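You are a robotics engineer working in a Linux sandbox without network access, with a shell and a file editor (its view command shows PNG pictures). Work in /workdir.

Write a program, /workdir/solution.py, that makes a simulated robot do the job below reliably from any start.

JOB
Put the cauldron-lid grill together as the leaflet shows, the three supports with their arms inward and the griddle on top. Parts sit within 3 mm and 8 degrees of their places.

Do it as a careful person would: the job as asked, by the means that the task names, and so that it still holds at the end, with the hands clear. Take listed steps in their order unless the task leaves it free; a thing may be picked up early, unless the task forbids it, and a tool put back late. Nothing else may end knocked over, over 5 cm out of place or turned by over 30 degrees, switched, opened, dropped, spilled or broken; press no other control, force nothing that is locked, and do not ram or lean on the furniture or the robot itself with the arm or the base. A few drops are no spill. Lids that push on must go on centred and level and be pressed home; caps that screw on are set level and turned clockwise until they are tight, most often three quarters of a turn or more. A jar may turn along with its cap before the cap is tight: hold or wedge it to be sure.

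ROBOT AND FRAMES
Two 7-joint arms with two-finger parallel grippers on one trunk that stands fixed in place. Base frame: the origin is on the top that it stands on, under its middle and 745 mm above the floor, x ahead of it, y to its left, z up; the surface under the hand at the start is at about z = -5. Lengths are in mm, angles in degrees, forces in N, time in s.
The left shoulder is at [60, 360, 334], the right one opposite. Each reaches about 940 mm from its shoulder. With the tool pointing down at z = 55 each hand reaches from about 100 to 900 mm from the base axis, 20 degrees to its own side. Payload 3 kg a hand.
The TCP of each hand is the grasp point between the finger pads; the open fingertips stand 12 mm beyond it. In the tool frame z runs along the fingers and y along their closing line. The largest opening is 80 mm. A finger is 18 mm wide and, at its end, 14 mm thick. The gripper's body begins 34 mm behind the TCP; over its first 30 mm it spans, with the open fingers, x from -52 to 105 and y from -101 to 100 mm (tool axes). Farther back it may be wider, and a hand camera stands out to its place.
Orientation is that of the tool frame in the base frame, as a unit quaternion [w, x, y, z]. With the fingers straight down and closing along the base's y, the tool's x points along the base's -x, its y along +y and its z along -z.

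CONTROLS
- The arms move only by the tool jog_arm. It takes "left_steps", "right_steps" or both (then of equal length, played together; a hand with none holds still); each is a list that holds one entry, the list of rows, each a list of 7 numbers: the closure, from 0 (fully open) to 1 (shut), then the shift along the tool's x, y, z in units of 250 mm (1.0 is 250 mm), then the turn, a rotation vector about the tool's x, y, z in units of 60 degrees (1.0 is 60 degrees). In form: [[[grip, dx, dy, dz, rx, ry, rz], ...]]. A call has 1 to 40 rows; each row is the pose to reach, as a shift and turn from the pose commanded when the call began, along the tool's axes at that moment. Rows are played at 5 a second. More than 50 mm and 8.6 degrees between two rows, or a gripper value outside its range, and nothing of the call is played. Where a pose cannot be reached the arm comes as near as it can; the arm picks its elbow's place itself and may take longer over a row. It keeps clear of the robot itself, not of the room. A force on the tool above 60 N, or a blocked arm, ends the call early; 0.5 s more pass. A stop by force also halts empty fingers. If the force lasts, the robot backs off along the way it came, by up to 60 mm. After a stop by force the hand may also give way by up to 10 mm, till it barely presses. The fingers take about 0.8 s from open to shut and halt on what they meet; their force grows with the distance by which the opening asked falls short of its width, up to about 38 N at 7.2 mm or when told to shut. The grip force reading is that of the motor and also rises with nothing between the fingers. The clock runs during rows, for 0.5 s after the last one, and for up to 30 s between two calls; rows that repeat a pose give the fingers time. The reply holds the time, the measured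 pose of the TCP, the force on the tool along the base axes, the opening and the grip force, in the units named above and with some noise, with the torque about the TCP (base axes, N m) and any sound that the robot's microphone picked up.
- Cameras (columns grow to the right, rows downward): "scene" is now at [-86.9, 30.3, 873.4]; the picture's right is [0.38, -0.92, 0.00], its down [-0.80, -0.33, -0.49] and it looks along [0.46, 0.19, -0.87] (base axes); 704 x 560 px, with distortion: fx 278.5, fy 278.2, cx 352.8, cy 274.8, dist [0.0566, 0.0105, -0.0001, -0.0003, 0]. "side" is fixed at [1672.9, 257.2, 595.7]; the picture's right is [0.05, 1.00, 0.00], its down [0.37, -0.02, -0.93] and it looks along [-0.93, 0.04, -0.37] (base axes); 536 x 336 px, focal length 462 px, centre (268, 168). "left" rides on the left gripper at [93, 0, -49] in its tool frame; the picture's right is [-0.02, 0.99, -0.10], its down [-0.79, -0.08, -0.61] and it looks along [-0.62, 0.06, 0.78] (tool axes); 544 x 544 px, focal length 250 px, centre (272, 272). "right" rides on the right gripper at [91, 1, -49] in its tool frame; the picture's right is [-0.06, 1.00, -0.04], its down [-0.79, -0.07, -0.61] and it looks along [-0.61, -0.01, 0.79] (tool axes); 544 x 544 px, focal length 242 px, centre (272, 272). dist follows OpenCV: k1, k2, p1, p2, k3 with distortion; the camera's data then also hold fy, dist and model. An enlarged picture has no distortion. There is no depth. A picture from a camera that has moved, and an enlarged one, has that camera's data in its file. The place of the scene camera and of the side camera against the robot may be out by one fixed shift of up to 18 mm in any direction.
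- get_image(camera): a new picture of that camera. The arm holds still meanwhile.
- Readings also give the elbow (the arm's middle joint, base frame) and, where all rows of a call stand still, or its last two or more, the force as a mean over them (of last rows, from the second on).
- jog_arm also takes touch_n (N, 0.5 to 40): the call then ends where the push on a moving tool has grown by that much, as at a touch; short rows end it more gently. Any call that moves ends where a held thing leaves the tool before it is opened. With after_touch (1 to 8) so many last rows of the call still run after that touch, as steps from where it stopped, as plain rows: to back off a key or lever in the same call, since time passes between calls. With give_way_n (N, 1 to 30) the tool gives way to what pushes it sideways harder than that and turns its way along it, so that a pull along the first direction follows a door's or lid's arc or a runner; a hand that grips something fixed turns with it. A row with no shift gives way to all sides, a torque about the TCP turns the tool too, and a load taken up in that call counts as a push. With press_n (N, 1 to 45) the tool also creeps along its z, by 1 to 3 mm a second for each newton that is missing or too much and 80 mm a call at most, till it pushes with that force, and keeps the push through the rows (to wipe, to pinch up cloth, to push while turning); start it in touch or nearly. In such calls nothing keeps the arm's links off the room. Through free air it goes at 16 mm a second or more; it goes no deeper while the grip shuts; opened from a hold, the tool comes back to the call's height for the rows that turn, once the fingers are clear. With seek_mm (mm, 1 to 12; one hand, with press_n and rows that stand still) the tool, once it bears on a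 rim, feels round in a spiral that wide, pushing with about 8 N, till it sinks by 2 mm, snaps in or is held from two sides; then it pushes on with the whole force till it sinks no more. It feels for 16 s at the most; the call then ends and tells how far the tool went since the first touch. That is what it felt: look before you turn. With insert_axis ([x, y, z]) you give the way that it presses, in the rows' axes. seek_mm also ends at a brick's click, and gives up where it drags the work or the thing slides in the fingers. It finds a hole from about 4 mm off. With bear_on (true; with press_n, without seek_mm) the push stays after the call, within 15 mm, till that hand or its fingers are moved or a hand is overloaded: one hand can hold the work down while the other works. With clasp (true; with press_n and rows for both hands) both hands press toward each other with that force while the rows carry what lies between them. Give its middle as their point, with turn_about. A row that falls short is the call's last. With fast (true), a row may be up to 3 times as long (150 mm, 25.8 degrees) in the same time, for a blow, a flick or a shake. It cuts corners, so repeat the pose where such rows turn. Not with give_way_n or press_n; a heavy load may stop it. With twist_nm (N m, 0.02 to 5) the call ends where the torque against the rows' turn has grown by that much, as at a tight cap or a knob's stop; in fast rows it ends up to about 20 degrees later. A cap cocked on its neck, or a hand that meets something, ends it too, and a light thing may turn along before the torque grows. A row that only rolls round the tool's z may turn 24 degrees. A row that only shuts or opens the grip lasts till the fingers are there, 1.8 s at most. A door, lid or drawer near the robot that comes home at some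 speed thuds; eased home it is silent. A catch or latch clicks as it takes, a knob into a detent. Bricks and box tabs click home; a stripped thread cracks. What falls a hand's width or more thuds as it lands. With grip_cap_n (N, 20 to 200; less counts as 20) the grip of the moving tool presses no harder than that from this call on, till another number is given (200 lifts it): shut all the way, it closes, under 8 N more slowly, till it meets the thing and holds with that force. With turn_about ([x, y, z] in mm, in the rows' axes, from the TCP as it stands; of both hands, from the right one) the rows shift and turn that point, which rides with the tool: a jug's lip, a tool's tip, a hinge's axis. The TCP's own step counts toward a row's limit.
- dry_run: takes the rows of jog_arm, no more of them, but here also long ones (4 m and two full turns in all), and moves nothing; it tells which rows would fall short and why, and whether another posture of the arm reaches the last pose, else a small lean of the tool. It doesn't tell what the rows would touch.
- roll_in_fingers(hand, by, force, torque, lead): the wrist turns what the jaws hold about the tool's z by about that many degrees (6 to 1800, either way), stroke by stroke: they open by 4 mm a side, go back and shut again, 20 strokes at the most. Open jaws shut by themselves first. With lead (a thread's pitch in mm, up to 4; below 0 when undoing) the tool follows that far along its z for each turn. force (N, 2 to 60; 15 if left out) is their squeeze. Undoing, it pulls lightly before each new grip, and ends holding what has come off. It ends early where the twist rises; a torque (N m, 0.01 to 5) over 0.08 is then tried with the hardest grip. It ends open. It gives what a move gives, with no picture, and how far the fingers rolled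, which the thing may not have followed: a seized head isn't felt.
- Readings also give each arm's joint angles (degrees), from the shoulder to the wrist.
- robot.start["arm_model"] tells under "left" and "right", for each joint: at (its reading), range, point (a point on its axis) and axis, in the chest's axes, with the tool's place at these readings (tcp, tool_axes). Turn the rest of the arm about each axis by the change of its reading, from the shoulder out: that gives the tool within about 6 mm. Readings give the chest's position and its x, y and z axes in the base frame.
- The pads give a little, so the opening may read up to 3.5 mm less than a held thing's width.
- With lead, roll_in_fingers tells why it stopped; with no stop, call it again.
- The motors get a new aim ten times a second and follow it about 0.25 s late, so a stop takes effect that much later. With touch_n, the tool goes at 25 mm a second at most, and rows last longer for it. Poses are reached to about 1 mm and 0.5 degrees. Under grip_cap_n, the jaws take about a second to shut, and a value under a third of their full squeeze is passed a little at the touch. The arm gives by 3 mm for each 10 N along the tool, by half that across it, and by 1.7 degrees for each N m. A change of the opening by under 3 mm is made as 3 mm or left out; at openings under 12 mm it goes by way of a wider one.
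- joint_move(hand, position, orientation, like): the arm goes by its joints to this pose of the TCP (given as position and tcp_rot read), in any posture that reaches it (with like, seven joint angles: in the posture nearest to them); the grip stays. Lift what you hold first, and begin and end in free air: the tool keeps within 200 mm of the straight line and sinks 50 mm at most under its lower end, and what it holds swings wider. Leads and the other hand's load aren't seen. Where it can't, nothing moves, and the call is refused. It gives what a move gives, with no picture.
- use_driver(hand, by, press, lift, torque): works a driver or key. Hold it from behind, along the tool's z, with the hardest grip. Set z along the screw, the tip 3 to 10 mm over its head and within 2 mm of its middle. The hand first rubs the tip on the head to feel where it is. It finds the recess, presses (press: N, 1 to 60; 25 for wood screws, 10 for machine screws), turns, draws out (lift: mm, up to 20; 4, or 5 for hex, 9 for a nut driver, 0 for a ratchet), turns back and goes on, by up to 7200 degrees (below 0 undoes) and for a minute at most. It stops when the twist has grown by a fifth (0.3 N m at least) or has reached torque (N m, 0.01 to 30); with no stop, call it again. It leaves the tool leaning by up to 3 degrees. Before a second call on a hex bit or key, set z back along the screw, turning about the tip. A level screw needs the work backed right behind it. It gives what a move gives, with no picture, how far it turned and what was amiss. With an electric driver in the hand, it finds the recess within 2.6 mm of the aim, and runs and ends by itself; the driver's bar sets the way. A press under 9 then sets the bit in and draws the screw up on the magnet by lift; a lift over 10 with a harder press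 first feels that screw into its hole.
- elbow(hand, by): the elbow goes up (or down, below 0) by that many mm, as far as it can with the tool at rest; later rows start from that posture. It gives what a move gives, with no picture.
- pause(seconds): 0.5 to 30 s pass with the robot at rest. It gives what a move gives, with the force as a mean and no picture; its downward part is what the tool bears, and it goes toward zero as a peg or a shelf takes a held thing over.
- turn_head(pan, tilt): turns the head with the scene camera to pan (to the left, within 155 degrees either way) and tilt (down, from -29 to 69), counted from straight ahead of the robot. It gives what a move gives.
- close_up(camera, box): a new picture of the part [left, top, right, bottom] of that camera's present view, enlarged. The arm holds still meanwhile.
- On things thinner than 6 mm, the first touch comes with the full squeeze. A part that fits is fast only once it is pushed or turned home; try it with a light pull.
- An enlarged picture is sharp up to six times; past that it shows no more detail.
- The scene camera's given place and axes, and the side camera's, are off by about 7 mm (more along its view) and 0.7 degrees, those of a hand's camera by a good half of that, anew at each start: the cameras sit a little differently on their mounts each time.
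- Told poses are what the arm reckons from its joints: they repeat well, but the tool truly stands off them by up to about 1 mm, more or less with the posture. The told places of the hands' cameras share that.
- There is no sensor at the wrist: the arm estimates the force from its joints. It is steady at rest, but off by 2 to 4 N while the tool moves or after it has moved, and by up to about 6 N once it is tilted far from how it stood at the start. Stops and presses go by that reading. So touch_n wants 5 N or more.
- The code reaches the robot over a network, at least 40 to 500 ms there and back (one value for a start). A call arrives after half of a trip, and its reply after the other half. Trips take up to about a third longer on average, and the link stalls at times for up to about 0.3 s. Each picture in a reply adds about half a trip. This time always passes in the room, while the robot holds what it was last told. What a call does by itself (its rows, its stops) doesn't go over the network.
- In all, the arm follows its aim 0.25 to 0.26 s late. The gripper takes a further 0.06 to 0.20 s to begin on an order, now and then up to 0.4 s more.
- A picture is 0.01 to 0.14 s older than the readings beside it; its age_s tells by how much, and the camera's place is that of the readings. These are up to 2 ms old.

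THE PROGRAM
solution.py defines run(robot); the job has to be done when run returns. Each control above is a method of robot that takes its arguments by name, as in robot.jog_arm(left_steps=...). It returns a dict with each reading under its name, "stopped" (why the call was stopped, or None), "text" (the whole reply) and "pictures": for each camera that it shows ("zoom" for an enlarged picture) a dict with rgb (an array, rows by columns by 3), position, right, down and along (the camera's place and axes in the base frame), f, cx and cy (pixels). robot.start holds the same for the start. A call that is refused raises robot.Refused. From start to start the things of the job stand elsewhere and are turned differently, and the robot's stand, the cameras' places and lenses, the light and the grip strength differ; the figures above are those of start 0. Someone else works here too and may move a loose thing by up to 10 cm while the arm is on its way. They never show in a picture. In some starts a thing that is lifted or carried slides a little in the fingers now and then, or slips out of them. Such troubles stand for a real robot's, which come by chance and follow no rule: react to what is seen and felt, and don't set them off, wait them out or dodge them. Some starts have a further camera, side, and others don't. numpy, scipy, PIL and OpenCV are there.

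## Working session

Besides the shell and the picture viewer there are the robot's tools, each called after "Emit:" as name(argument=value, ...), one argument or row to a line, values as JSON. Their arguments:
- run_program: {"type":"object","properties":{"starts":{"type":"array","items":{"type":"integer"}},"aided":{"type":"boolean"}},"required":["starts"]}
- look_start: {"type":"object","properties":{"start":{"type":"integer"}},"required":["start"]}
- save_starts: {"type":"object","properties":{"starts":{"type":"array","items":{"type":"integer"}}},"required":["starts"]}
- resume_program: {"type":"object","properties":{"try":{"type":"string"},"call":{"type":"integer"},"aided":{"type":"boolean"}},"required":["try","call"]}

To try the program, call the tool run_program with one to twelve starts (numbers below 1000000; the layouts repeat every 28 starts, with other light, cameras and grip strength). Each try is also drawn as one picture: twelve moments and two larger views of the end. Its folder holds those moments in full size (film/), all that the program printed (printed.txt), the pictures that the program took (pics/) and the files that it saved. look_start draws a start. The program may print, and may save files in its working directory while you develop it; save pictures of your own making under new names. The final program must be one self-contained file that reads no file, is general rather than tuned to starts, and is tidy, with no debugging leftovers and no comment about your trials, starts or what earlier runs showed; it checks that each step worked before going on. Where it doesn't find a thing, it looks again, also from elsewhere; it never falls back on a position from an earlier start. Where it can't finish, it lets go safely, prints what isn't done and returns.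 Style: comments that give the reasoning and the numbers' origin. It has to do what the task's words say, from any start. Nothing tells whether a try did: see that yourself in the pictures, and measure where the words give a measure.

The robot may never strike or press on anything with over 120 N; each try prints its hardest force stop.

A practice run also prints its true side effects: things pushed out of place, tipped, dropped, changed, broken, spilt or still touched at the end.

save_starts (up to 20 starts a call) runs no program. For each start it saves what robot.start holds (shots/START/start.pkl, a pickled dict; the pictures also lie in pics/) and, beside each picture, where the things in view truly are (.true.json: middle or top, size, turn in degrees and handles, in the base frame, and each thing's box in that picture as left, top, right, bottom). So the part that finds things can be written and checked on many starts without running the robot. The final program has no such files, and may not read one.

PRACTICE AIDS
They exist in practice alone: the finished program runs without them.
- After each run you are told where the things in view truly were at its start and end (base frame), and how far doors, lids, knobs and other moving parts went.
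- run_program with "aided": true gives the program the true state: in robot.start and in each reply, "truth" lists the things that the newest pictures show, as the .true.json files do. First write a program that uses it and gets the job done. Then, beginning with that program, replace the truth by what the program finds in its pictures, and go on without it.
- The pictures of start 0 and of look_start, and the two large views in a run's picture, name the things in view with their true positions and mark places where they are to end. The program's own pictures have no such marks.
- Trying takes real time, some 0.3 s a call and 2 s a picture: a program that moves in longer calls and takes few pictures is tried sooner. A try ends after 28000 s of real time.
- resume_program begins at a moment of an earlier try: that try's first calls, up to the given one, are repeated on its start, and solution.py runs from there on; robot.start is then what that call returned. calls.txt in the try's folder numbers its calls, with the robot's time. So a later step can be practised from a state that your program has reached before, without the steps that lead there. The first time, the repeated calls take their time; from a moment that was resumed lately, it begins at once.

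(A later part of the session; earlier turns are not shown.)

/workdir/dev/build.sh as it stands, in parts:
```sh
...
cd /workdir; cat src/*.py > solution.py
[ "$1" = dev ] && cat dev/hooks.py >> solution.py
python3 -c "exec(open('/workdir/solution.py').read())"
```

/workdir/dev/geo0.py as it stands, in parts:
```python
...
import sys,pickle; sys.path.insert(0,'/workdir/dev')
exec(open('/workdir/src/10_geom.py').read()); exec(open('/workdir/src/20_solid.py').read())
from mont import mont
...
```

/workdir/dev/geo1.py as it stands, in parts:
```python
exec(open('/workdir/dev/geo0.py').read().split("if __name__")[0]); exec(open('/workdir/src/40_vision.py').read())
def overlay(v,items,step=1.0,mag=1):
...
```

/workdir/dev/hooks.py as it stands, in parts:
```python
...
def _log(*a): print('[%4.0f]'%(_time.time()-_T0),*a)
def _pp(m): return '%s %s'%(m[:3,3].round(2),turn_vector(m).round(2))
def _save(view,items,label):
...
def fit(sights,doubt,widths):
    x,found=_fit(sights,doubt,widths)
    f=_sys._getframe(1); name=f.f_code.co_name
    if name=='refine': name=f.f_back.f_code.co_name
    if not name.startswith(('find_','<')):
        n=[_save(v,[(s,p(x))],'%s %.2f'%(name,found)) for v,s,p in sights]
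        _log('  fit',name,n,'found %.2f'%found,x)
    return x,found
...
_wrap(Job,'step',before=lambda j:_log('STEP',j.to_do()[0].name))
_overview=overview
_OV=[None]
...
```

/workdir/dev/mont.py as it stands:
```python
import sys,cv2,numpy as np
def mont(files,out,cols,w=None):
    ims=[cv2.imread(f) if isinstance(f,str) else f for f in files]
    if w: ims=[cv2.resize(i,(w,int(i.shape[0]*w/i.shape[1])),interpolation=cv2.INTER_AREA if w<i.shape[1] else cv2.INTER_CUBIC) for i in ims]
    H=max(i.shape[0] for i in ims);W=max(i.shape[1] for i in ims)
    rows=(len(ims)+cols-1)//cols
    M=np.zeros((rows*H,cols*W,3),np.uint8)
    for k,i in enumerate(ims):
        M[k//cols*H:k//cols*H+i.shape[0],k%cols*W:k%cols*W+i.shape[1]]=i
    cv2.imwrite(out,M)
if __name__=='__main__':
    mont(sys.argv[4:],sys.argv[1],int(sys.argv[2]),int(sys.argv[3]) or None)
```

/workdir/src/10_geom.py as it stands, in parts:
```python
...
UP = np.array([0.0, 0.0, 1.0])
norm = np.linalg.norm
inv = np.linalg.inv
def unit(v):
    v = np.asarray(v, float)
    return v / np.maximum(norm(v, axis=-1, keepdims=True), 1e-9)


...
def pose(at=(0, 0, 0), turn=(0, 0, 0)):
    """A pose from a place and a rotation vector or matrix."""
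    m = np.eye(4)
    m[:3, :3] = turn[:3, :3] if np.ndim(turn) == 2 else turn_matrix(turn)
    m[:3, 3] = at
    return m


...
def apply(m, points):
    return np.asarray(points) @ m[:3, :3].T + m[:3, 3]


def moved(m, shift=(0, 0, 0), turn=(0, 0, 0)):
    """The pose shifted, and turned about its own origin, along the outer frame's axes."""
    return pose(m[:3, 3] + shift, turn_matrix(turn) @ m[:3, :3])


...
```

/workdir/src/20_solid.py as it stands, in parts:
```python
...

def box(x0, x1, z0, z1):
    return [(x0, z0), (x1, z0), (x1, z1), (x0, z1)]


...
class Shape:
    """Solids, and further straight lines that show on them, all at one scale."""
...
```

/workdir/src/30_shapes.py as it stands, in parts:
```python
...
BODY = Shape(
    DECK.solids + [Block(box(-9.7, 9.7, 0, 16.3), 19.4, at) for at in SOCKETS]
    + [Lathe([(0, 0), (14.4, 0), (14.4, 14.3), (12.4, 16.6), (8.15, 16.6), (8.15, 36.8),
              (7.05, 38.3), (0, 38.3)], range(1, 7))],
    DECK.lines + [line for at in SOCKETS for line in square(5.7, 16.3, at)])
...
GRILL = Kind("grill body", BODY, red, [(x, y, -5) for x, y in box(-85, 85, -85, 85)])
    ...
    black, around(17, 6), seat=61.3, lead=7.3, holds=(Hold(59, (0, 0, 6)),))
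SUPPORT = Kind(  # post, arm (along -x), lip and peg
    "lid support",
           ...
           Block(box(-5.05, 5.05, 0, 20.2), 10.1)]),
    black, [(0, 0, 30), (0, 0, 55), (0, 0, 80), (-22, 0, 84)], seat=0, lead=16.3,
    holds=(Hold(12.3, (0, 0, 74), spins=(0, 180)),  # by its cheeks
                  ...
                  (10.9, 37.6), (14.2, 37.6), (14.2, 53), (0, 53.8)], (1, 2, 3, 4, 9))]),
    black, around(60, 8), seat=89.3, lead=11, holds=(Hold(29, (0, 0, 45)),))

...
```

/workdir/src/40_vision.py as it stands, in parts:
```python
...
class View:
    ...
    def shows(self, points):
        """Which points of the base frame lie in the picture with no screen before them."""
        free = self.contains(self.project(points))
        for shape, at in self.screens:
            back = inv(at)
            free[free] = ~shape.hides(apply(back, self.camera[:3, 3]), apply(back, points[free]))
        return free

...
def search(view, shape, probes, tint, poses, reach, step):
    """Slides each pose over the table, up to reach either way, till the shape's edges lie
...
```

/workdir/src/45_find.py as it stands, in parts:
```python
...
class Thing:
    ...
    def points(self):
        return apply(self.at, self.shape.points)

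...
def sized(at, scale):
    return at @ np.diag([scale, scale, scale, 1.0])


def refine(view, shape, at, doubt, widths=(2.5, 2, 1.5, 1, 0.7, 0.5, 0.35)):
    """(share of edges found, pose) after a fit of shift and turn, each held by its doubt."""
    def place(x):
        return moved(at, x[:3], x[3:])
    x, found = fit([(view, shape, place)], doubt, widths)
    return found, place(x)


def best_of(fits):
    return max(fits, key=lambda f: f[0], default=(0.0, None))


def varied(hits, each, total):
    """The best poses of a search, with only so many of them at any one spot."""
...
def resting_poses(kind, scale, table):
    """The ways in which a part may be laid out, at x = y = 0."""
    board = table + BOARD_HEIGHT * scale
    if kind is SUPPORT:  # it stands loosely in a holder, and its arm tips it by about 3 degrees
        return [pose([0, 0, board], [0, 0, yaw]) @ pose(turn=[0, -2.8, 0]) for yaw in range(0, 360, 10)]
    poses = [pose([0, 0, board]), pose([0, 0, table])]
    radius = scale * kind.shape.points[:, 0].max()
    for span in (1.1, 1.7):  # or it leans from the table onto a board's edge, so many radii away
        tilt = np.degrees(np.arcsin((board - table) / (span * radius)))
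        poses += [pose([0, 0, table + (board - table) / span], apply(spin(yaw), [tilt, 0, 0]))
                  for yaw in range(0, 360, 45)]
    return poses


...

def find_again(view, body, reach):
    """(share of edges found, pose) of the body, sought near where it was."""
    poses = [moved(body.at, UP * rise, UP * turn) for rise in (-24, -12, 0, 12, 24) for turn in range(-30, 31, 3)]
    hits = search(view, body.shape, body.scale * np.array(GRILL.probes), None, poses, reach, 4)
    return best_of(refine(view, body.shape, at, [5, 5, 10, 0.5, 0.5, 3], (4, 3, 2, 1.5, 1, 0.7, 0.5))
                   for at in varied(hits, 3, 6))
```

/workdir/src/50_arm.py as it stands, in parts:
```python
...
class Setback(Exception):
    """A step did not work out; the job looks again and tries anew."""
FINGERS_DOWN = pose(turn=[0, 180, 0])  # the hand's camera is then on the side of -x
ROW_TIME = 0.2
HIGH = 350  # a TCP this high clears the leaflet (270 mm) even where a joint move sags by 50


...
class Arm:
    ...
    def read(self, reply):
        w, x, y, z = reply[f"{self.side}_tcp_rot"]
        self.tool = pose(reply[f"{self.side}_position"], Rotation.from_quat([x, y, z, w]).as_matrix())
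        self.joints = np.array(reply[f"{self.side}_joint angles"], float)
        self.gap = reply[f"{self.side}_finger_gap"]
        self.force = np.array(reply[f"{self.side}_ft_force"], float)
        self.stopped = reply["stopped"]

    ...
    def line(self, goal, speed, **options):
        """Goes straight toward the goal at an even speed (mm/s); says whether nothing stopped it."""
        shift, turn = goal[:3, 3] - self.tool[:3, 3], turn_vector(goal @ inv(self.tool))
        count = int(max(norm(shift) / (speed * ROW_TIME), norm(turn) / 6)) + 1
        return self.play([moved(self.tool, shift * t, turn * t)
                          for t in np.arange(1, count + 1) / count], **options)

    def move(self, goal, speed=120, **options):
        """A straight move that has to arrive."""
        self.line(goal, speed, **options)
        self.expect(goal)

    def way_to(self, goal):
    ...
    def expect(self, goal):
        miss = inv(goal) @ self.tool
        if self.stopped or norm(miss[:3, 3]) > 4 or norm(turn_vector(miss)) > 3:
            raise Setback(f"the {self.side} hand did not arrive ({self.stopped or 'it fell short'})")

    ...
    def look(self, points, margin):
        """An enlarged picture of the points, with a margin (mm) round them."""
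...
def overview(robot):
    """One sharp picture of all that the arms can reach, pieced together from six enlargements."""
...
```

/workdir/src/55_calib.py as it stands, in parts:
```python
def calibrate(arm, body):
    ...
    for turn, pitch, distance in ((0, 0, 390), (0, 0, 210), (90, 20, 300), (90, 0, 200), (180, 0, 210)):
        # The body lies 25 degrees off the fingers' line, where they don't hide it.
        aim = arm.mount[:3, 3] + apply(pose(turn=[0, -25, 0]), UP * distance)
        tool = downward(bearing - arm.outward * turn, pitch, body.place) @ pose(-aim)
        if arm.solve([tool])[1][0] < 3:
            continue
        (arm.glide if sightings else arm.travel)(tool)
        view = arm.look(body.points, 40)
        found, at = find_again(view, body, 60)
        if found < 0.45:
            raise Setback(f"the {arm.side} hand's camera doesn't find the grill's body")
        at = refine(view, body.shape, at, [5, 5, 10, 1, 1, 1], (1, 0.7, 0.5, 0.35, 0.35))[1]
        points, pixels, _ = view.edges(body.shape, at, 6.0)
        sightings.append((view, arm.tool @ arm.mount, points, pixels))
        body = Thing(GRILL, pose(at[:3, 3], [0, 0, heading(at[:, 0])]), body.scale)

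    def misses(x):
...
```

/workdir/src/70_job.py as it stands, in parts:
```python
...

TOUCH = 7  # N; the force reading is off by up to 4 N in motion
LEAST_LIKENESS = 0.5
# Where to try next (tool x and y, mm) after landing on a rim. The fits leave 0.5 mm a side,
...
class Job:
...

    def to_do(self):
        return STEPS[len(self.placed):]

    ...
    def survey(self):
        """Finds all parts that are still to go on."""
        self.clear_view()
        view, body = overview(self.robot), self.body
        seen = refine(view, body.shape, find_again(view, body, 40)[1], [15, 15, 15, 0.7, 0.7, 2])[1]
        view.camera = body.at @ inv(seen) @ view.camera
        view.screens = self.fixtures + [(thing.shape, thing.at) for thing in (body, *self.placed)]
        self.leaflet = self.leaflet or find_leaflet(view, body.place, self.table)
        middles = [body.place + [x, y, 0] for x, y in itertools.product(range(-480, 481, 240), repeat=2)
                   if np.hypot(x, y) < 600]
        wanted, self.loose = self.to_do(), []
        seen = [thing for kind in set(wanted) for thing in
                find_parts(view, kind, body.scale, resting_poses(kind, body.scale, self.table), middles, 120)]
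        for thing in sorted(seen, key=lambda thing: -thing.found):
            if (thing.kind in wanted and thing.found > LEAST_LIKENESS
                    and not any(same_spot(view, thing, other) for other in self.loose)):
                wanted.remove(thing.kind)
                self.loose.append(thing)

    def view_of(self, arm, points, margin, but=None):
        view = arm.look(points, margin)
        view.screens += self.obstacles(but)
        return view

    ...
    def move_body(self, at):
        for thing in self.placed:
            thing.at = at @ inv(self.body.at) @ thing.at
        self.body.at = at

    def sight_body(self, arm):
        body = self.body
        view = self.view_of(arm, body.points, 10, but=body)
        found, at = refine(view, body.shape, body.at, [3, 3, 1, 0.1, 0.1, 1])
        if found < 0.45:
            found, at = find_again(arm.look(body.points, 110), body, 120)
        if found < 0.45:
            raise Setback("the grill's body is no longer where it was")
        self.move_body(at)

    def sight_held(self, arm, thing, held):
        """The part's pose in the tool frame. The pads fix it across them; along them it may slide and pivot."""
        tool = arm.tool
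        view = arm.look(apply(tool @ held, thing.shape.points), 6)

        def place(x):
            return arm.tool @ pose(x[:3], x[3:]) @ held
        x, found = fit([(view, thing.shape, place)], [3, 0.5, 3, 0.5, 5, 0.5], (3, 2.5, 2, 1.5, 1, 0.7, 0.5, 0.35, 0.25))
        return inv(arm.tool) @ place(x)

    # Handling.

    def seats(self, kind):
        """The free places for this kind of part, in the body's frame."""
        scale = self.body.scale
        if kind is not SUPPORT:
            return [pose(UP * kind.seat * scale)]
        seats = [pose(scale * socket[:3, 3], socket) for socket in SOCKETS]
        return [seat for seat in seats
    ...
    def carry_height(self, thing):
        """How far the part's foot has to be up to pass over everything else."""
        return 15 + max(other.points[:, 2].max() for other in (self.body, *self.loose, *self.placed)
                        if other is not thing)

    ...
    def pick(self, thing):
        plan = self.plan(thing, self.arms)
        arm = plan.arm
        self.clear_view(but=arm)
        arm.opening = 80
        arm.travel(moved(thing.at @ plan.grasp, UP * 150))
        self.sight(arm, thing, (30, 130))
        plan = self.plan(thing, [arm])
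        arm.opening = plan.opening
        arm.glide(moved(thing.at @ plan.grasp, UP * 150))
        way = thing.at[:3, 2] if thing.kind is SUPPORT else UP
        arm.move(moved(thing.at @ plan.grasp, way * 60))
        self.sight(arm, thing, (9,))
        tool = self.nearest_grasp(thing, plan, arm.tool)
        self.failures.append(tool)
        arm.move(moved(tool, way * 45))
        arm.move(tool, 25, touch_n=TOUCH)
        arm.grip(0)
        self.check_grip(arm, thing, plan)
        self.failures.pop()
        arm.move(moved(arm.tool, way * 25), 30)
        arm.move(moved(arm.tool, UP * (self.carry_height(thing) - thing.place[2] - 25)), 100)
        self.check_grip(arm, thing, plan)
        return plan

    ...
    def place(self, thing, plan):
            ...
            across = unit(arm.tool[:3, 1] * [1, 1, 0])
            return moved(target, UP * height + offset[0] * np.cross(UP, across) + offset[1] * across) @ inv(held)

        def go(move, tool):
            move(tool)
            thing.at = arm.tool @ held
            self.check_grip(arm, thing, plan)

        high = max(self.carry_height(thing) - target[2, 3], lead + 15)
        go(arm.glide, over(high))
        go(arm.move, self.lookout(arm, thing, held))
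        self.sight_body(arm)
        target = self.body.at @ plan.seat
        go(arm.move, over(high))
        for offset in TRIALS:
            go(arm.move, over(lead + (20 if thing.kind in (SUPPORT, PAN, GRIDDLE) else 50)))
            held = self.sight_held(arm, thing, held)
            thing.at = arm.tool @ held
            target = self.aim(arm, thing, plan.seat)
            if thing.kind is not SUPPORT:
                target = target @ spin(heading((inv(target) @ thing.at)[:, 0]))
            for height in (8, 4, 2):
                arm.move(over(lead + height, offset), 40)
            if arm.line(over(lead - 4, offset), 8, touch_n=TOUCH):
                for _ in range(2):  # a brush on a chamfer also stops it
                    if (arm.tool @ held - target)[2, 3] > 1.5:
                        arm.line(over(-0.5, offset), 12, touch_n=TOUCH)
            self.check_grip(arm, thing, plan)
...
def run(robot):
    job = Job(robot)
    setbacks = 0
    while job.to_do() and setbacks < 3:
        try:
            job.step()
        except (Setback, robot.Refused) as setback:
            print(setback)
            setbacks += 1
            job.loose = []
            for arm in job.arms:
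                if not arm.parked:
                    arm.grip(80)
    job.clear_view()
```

```bash
cd /workdir && awk '/STEP lid support/{c++} c>=1' runs/016_start2/printed.txt | sed -n 14,45p | cut -c1-150 | grep -v '^$'; python3 dev/mont.py /tmp/m.png 3 544 runs/016_start0/v0{39,40,41,45,46,47}.jpg
```

```text
[ 376]     r n5 ->[282.  174.3 111.4] err [-0.3 -0.2  0.3] rot 0.1 gap 12.6 F [-2.  1. -2.]   
[ 378]     r n6 ->[281.7 174.1 215.2] err [ 0.7 -1.2  0.1] rot 0.1 gap 12.6 F [-2.  3. -3.]   
[ 383]     r n12 ->[559.7  57.  215.4] err [-0.4 -0.5 -2.2] rot 0.3 gap 12.6 F [-2.  2. -1.]   
[ 384]     r n1 ->[559.3  56.5 213.2] err [-0.1  0.1  0.3] rot 0.0 gap 12.6 F [-1.  1. -1.]   
[ 385]   fit sight_body [38] found 0.92 [-1.14 -0.22  0.1   0.01  0.01 -0.43]
[ 386]     r n1 ->[559.1  56.4 215.5] err [0.1 0.3 0.2] rot 0.5 gap 12.6 F [-2.  1. -2.]   
[ 389]     r n3 ->[559.1  56.4 162.9] err [0.2 0.1 0.3] rot 0.5 gap 12.6 F [-2.  1. -0.]   
[ 390]   fit sight_held [39] found 0.75 [-0.27 -0.21  0.15 -0.02 -0.27  0.13]
[ 391]   fit aim [40] found 0.88 [ 0.39  0.15  0.02  0.   -0.   -0.  ]
[ 392]     r n2 ->[559.1  56.4 151. ] err [ 0.6 -0.8  0.3] rot 0.3 gap 12.6 F [-2.  2.  0.]   
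[ 394]     r n1 ->[559.1  56.4 147. ] err [-0.5  0.4 -0.2] rot 0.2 gap 12.6 F [-2.  1. -1.]   
[ 395]     r n1 ->[559.1  56.4 145. ] err [0.9 0.2 0. ] rot 0.2 gap 12.6 F [-1.  1.  0.]   
[ 398]     r n4 ->[559.1  56.4 139. ] err [-0.2 -0.3 -0.2] rot 0.3 gap 12.6 F [-1.  2. -1.] {'touch_n': 7}  
[ 403]     r n6 ->[559.1  56.4 126. ] err [-0.4  0.2  2.5] rot 0.2 gap 12.6 F [-3.  0.  4.] {'touch_n': 7}  
[ 405]     r n2 ->[559.1  56.4 126. ] err [-0.2  0.3  2.5] rot 0.2 gap 12.6 F [-4. -1.  8.] {'touch_n': 7}  
[ 408]     r n1 ->[558.9  56.7 128.5] err [-0.1  0.  -0.1] rot 0.0 gap 29.7 F [-2.  1.  0.]   
[ 409]     r n4 ->[558.8  56.7 173.4] err [-0.1 -0.7 -4.6] rot 0.4 gap 29.7 F [-1.  1. -1.]   
[ 409] SETBACK the right hand did not arrive (it fell short)
the right hand did not arrive (it fell short)
[ 410]     r n1 ->[558.7  56.  168.8] err [0.1 0.  0.1] rot 0.0 gap 80.1 F [-2.  1. -1.]   
[ 410] STEP lid support
[ 411]     r n8 ->[558.8  56.  450. ] err [-1.  -0.4 -0.3] rot 0.1 gap 80.1 F [-2.  1.  0.]   
[ 424]   fit survey [41] found 0.47 [ 0.91 -0.05 -1.21 -0.1  -0.05 -0.01]
[ 435]   find lid support - 1.15 [221.2 181.3   6.9] tilt 4; 1.13 [164.1 179.7   6.7] tilt 4; 0.92 [594.5  61.    7.7] tilt 4; 0.73 [63.  24.2  6.3] t
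[ 441]   find griddle - 0.83 [740.7 226.    7.1] tilt 2; 0.28 [758.8 242.4   1.8] tilt 6;
[ 441] survey 42 [('lid support', 1.15), ('lid support', 1.13), ('lid support', 0.92), ('griddle', 0.83)] leaflet True
[ 454]  plan lid support left cost 10.5 width 12.4 pitch -0 yaw -130 seat [-79.75 -46.04   0.  ] [  -0.    0. -150.]
[ 457]     l n3 ->[592.4  56.5 235.4] err [-1.3 -0.8 -0.2] rot 0.3 gap 78.0 F [ 1. -1.  0.]   
[ 457]    travel left [ 28.  17.   2. 111.  -5.  52. -96.]
[ 459]   find lid support 43 0.49 [567.   59.5   6.5] tilt 3; 0.32 [616.2  50.5   6.3] tilt 2; 0.28 [583.7  40.2   6.1] tilt 3; 0.26 [585.5  87.8   6.
[ 463]   find lid support 44 0.91 [557.   58.1   6.8] tilt 3; 0.64 [489.3   6.8   6.4] tilt 2; 0.54 [531.1  42.6   6.3] tilt 2; 0.51 [526.  -14.3   7.
[ 465]  plan lid support left cost 47.3 width 12.4 pitch -10 yaw -142 seat [-79.75 -46.04   0.  ] [  -0.   -0. -150.]
```

View /tmp/m.png

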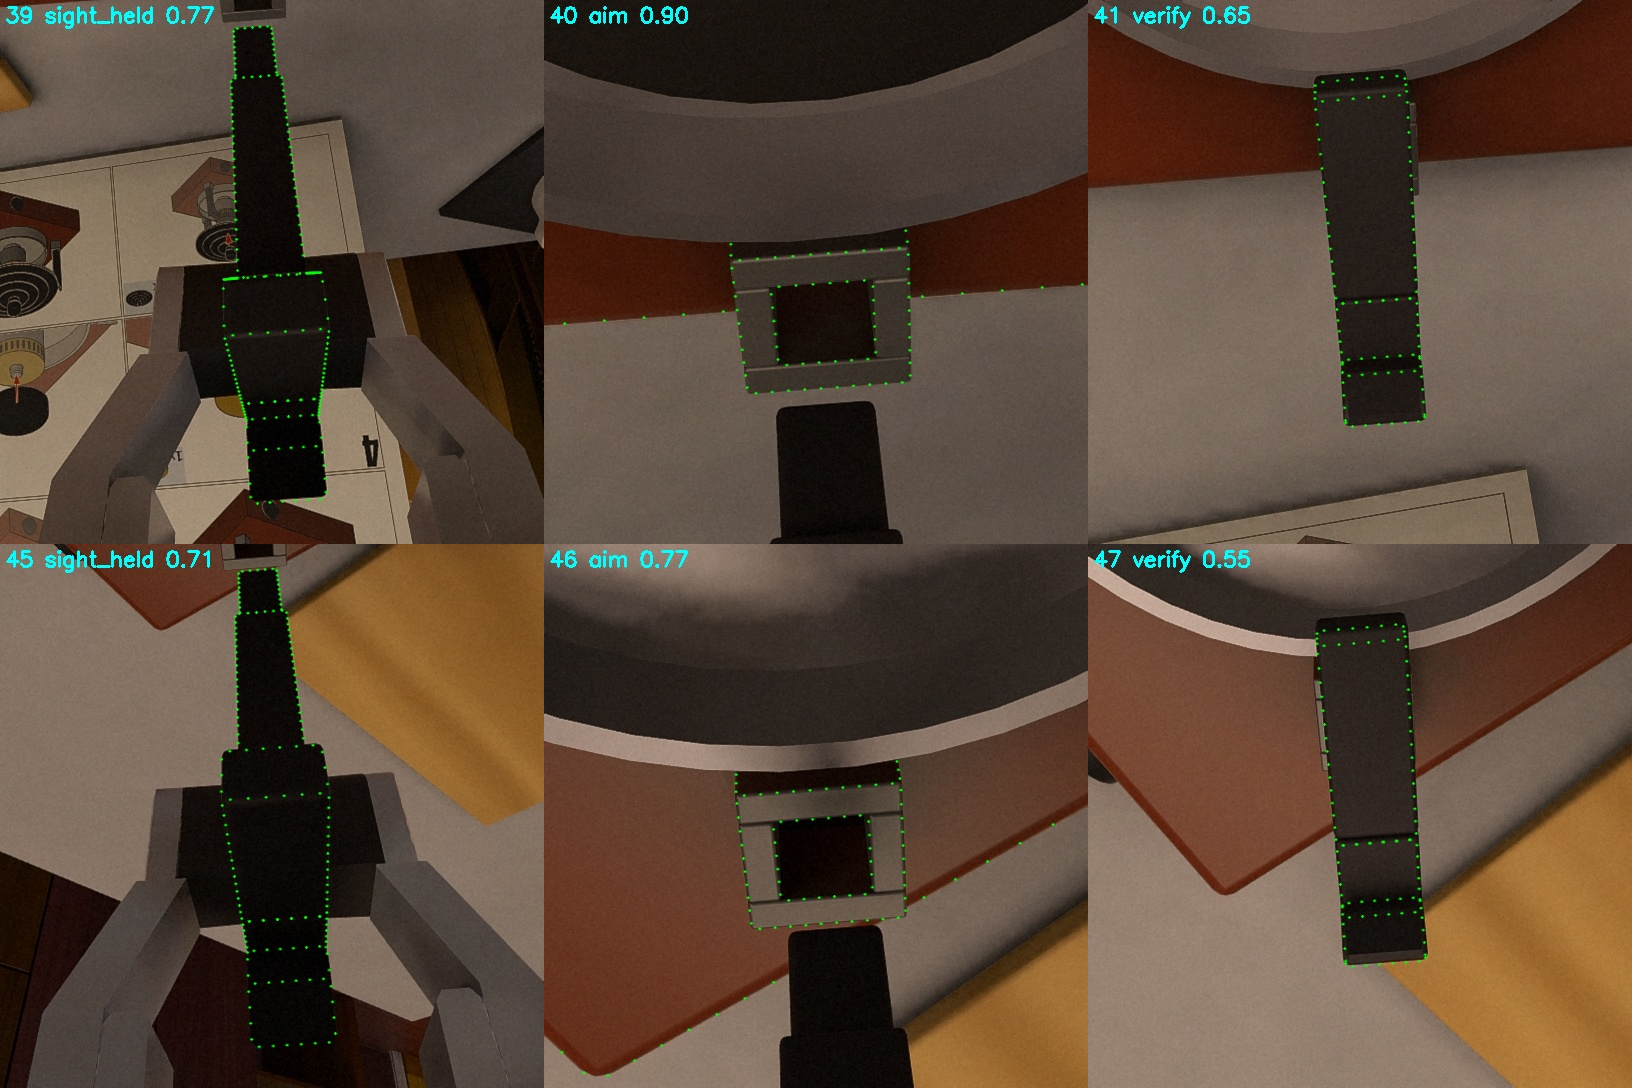

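```bash
cd /workdir && python3 dev/mont.py /tmp/m.png 3 544 runs/016_start0/v0{49,51,52}.jpg; awk '/STEP lid support/{c++} c>=1' runs/016_start2/printed.txt | sed -n 1,14p | cut -c1-150; sed -n 240,262p runs/016_start0/calls.txt | cut -c1-200
```

```text
[ 354] STEP lid support
[ 355]     l n6 ->[499.1 -11.6 450. ] err [-0.6  0.3  0. ] rot 0.2 gap 78.0 F [0. 0. 0.]   
[ 361]  plan lid support right cost 22.6 width 12.4 pitch -0 yaw 93 seat [-79.75 -46.04   0.  ] [   0.   -0. -150.]
[ 364]     r n3 ->[281.1 178.4 235. ] err [-0.  -0.3  0.2] rot 0.3 gap 80.1 F [-1.  1.  1.]   
[ 364]    travel right [ 63.  11.   4. 120.   3.  46. -28.]
[ 366]   find lid support 36 1.35 [278.1 180.4   9.3] tilt 4; 0.66 [277.5 202.4   8.9] tilt 4;
[ 366]  plan lid support right cost 20.5 width 12.4 pitch -10 yaw 92 seat [-79.75 -46.04   0.  ] [   0.    0. -150.]
[ 367]     r n2 ->[280.5 175.6 237. ] err [-0.1  0.8  0.1] rot 0.2 gap 30.3 F [-2.  2.  0.]   
[ 368]     r n4 ->[282.3 172.3 146.9] err [ 0.7 -0.3  0.4] rot 0.2 gap 30.3 F [-2.  2. -1.]   
[ 369]   find lid support 37 1.43 [280.4 179.8   9.1] tilt 3;
[ 370]     r n1 ->[282.2 172.6 131.7] err [-0.4  0.3 -0. ] rot 0.4 gap 30.3 F [-3.  1.  1.]   
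[ 371]     r n9 ->[280.9 175.   86.8] err [ 0.5  0.7 -0.4] rot 0.2 gap 30.3 F [-2.  1.  1.] {'touch_n': 7}  
[ 373]     r n1 ->[281.4 175.7  86.4] err [-0.1  0.   0. ] rot 0.1 gap 12.6 F [-2.  1.  1.]   
[ 376]     r n5 ->[282.  174.3 111.4] err [-0.3 -0.2  0.3] rot 0.1 gap 12.6 F [-2.  1. -2.]   
240 407.1 s jog_arm
241 410.0 s joint_move
242 411.1 s jog_arm
243 411.2 s close_up
244 412.4 s dry_run
245 412.5 s dry_run
246 414.0 s jog_arm
247 416.5 s jog_arm
248 416.6 s close_up
249 418.2 s jog_arm
250 420.8 s jog_arm
251 422.0 s jog_arm
252 423.6 s jog_arm
253 425.6 s jog_arm
254 431.2 s jog_arm
255 432.0 s jog_arm
256 432.1 s close_up
257 433.0 s jog_arm
258 434.5 s jog_arm
259 434.6 s close_up
260 434.8 s close_up
261 435.8 s jog_arm
262 436.6 s jog_arm
```

View /tmp/m.png

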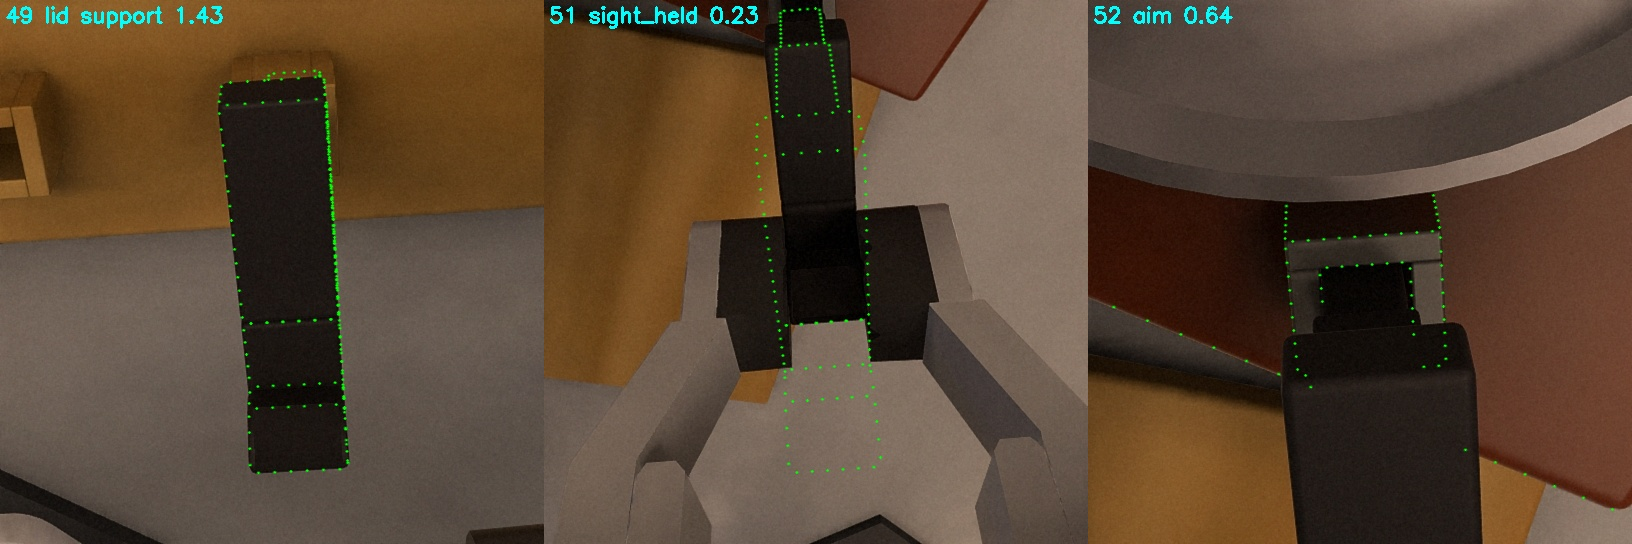

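```bash
cd /workdir && cat > dev/ed.py <<'E'
def sub(f,a,b):
    s=open(f).read(); assert s.count(a)==1,(f,a,s.count(a)); open(f,'w').write(s.replace(a,b))
def between(f,a,b,new):
    s=open(f).read(); i=s.index(a); j=s.index(b,i+1) if b else len(s); open(f,'w').write(s[:i]+new+s[j:])
E
python3 - <<'E'
exec(open('dev/ed.py').read())
sub('src/30_shapes.py','seat=0, lead=16.3,','seat=1.6, lead=16.3,')
sub('src/30_shapes.py','seat=89.3, lead=11','seat=90.6, lead=11')
sub('src/30_shapes.py',"# post, arm (along -x), lip and peg","# post, arm (along -x), lip and peg; the peg's bevelled tip lies below the origin")
sub('src/45_find.py','return [pose([0, 0, board], [0, 0, yaw]) @','return [pose([0, 0, board + kind.seat], [0, 0, yaw]) @')
sub('src/20_solid.py','''def box(x0''','''class Cover:
    """A shape at a pose that hides edges but shows none itself."""

    def __init__(self, shape, at):
        self.shape, self.back = shape, inv(at)

    def edges(self, eye, step):
        return np.zeros((0, 6))

    def hides(self, eye, points):
        return self.shape.hides(apply(self.back, eye), apply(self.back, points))


def box(x0''')
sub('src/40_vision.py','''            back = inv(at)
            free[free] = ~shape.hides(apply(back, self.camera[:3, 3]), apply(back, points[free]))
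''','''            free[free] = ~Cover(shape, at).hides(self.camera[:3, 3], points[free])
''')
between('src/45_find.py','def find_again',None,'''def find_again(view, body, shape, reach):
    """(share of edges found, pose) of the body, sought near where it was."""
    poses = [moved(body.at, UP * rise, UP * turn) for rise in (-24, -12, 0, 12, 24) for turn in range(-30, 31, 3)]
    hits = search(view, shape, body.scale * np.array(GRILL.probes), None, poses, reach, 4)
    return best_of(refine(view, shape, at, [5, 5, 10, 0.5, 0.5, 3], (4, 3, 2, 1.5, 1, 0.7, 0.5))
                   for at in varied(hits, 3, 6))


''')
sub('src/55_calib.py','find_again(view, body, 60)','find_again(view, body, body.shape, 60)')
sub('src/50_arm.py','''        self.line(goal, speed, **options)
        self.expect(goal)
''','''        # After a push the robot's aim lies beyond the tool, and the next move is out by that much.
        if self.line(goal, speed, **options) and norm((goal - self.tool)[:3, 3]) > 2.5:
            self.line(goal, speed, touch_n=TOUCH)
        self.expect(goal)
''')
sub('src/50_arm.py','ROW_TIME = 0.2\n','ROW_TIME = 0.2\nTOUCH = 7  # N; the force reading is off by up to 4 N in motion\n')
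f='src/70_job.py'
sub(f,'TOUCH = 7  # N; the force reading is off by up to 4 N in motion\n','')
sub(f,'''    def to_do(self):''','''    def assembly(self):
        """The body as it shows under the parts on it; they sit too loosely to measure it by."""
        back = inv(sized(self.body.at, self.body.scale))
        covers = [Cover(thing.kind.shape, back @ sized(thing.at, thing.scale)) for thing in self.placed]
        return Shape(BODY.solids + covers, BODY.lines, self.body.scale)

    def to_do(self):''')
sub(f,'''        view, body = overview(self.robot), self.body
        seen = refine(view, body.shape, find_again(view, body, 40)[1], [15, 15, 15, 0.7, 0.7, 2])[1]''','''        view, body, shape = overview(self.robot), self.body, self.assembly()
        seen = refine(view, shape, find_again(view, body, shape, 40)[1], [15, 15, 15, 0.7, 0.7, 2])[1]''')
between(f,'    def sight_body(','    # Handling.','''    def sight_body(self, arm):
        body, shape = self.body, self.assembly()
        view = self.view_of(arm, body.points, 10, but=body)
        found, at = refine(view, shape, body.at, [3, 3, 1, 0.1, 0.1, 1])
        if found < 0.45:
            found, at = find_again(arm.look(body.points, 110), body, shape, 120)
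        if found < 0.45:
            raise Setback("the grill's body is no longer where it was")
        self.move_body(at)

    def sight_held(self, arm, thing, held):
        """The part's pose in the tool frame. The pads fix it across them; along them it may slide and pivot."""
        sag = -unit(arm.tool[2, :3] * [1, 0, 1])
        for slides, pivots in (([0], [0]), (range(0, 29, 4), range(-24, 25, 8))):
            guesses = [pose(turn=[0, pivot, 0]) @ pose(sag * slide) @ held for slide in slides for pivot in pivots]
            view = arm.look(np.vstack([apply(arm.tool @ guess, thing.shape.points) for guess in guesses]), 6)
            found, at = best_of(fit_held(view, thing.shape, arm.tool, guess) for guess in guesses)
            if found > 0.6:
                break
        if found < 0.35:
            raise Setback(f"the {thing.kind.name} doesn't show in the fingers")
        return inv(arm.tool) @ at

''')
sub('src/45_find.py','''def best_of(''','''def fit_held(view, shape, tool, held):
    """As refine, for a part that the pads hold."""
    def place(x):
        return tool @ pose(x[:3], x[3:]) @ held
    x, found = fit([(view, shape, place)], [3, 0.5, 3, 0.5, 5, 0.5], (3, 2.5, 2, 1.5, 1, 0.7, 0.5, 0.35, 0.25))
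    return found, place(x)


def best_of(''')
sub(f,'''        arm.move(moved(arm.tool, way * 25), 30)
        arm.move(moved(arm.tool, UP * (self.carry_height(thing) - thing.place[2] - 25)), 100)
''','''        arm.move(moved(arm.tool, way * 25), 30)
        arm.move(moved(arm.tool, UP * max(self.carry_height(thing) - thing.place[2] - 25, 25)), 100)
''')
sub(f,'''        high = max(self.carry_height(thing) - target[2, 3], lead + 15)
''','''        high = max(self.carry_height(thing) - target[2, 3], lead + 25)
        held = self.sight_held(arm, thing, held)
        go(arm.move, moved(arm.tool, UP * (high - (arm.tool @ held - target)[2, 3])))
''')
sub(f,'''        self.sight_body(arm)
''','''        held = self.sight_held(arm, thing, held)
        thing.at = arm.tool @ held
        self.sight_body(arm)
''')
sub(f,'return 15 + max(other','return 25 + max(other')
sub(f,'''            job.loose = []
''','')
sub(f,'setbacks < 3','setbacks < 4')
f='dev/hooks.py'
sub(f,"if not name.startswith(('find_','<')):","if not name.startswith(('find_','<','fit_held')):")
sub(f,"_overview=overview","""_fh=fit_held; _FH=[]
def fit_held(view,shape,tool,held):
    r=_fh(view,shape,tool,held); _FH.append((r[0],view,shape,r[1])); return r
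def _held(job,arm,thing,held,_old=Job.sight_held):
    _FH.clear()
    try: return _old(job,arm,thing,held)
    finally:
        f,v,s,a=max(_FH,key=lambda e:e[0])
        _log('  held',thing.kind.name,_save(v,[(s,a)],'held %.2f'%f),'first %.2f best %.2f'%(_FH[0][0],f),_pp(inv(arm.tool)@a@inv(held)))
Job.sight_held=_held
_overview=overview""")
E
dev/build.sh dev && echo ok
```

```text
ok
```

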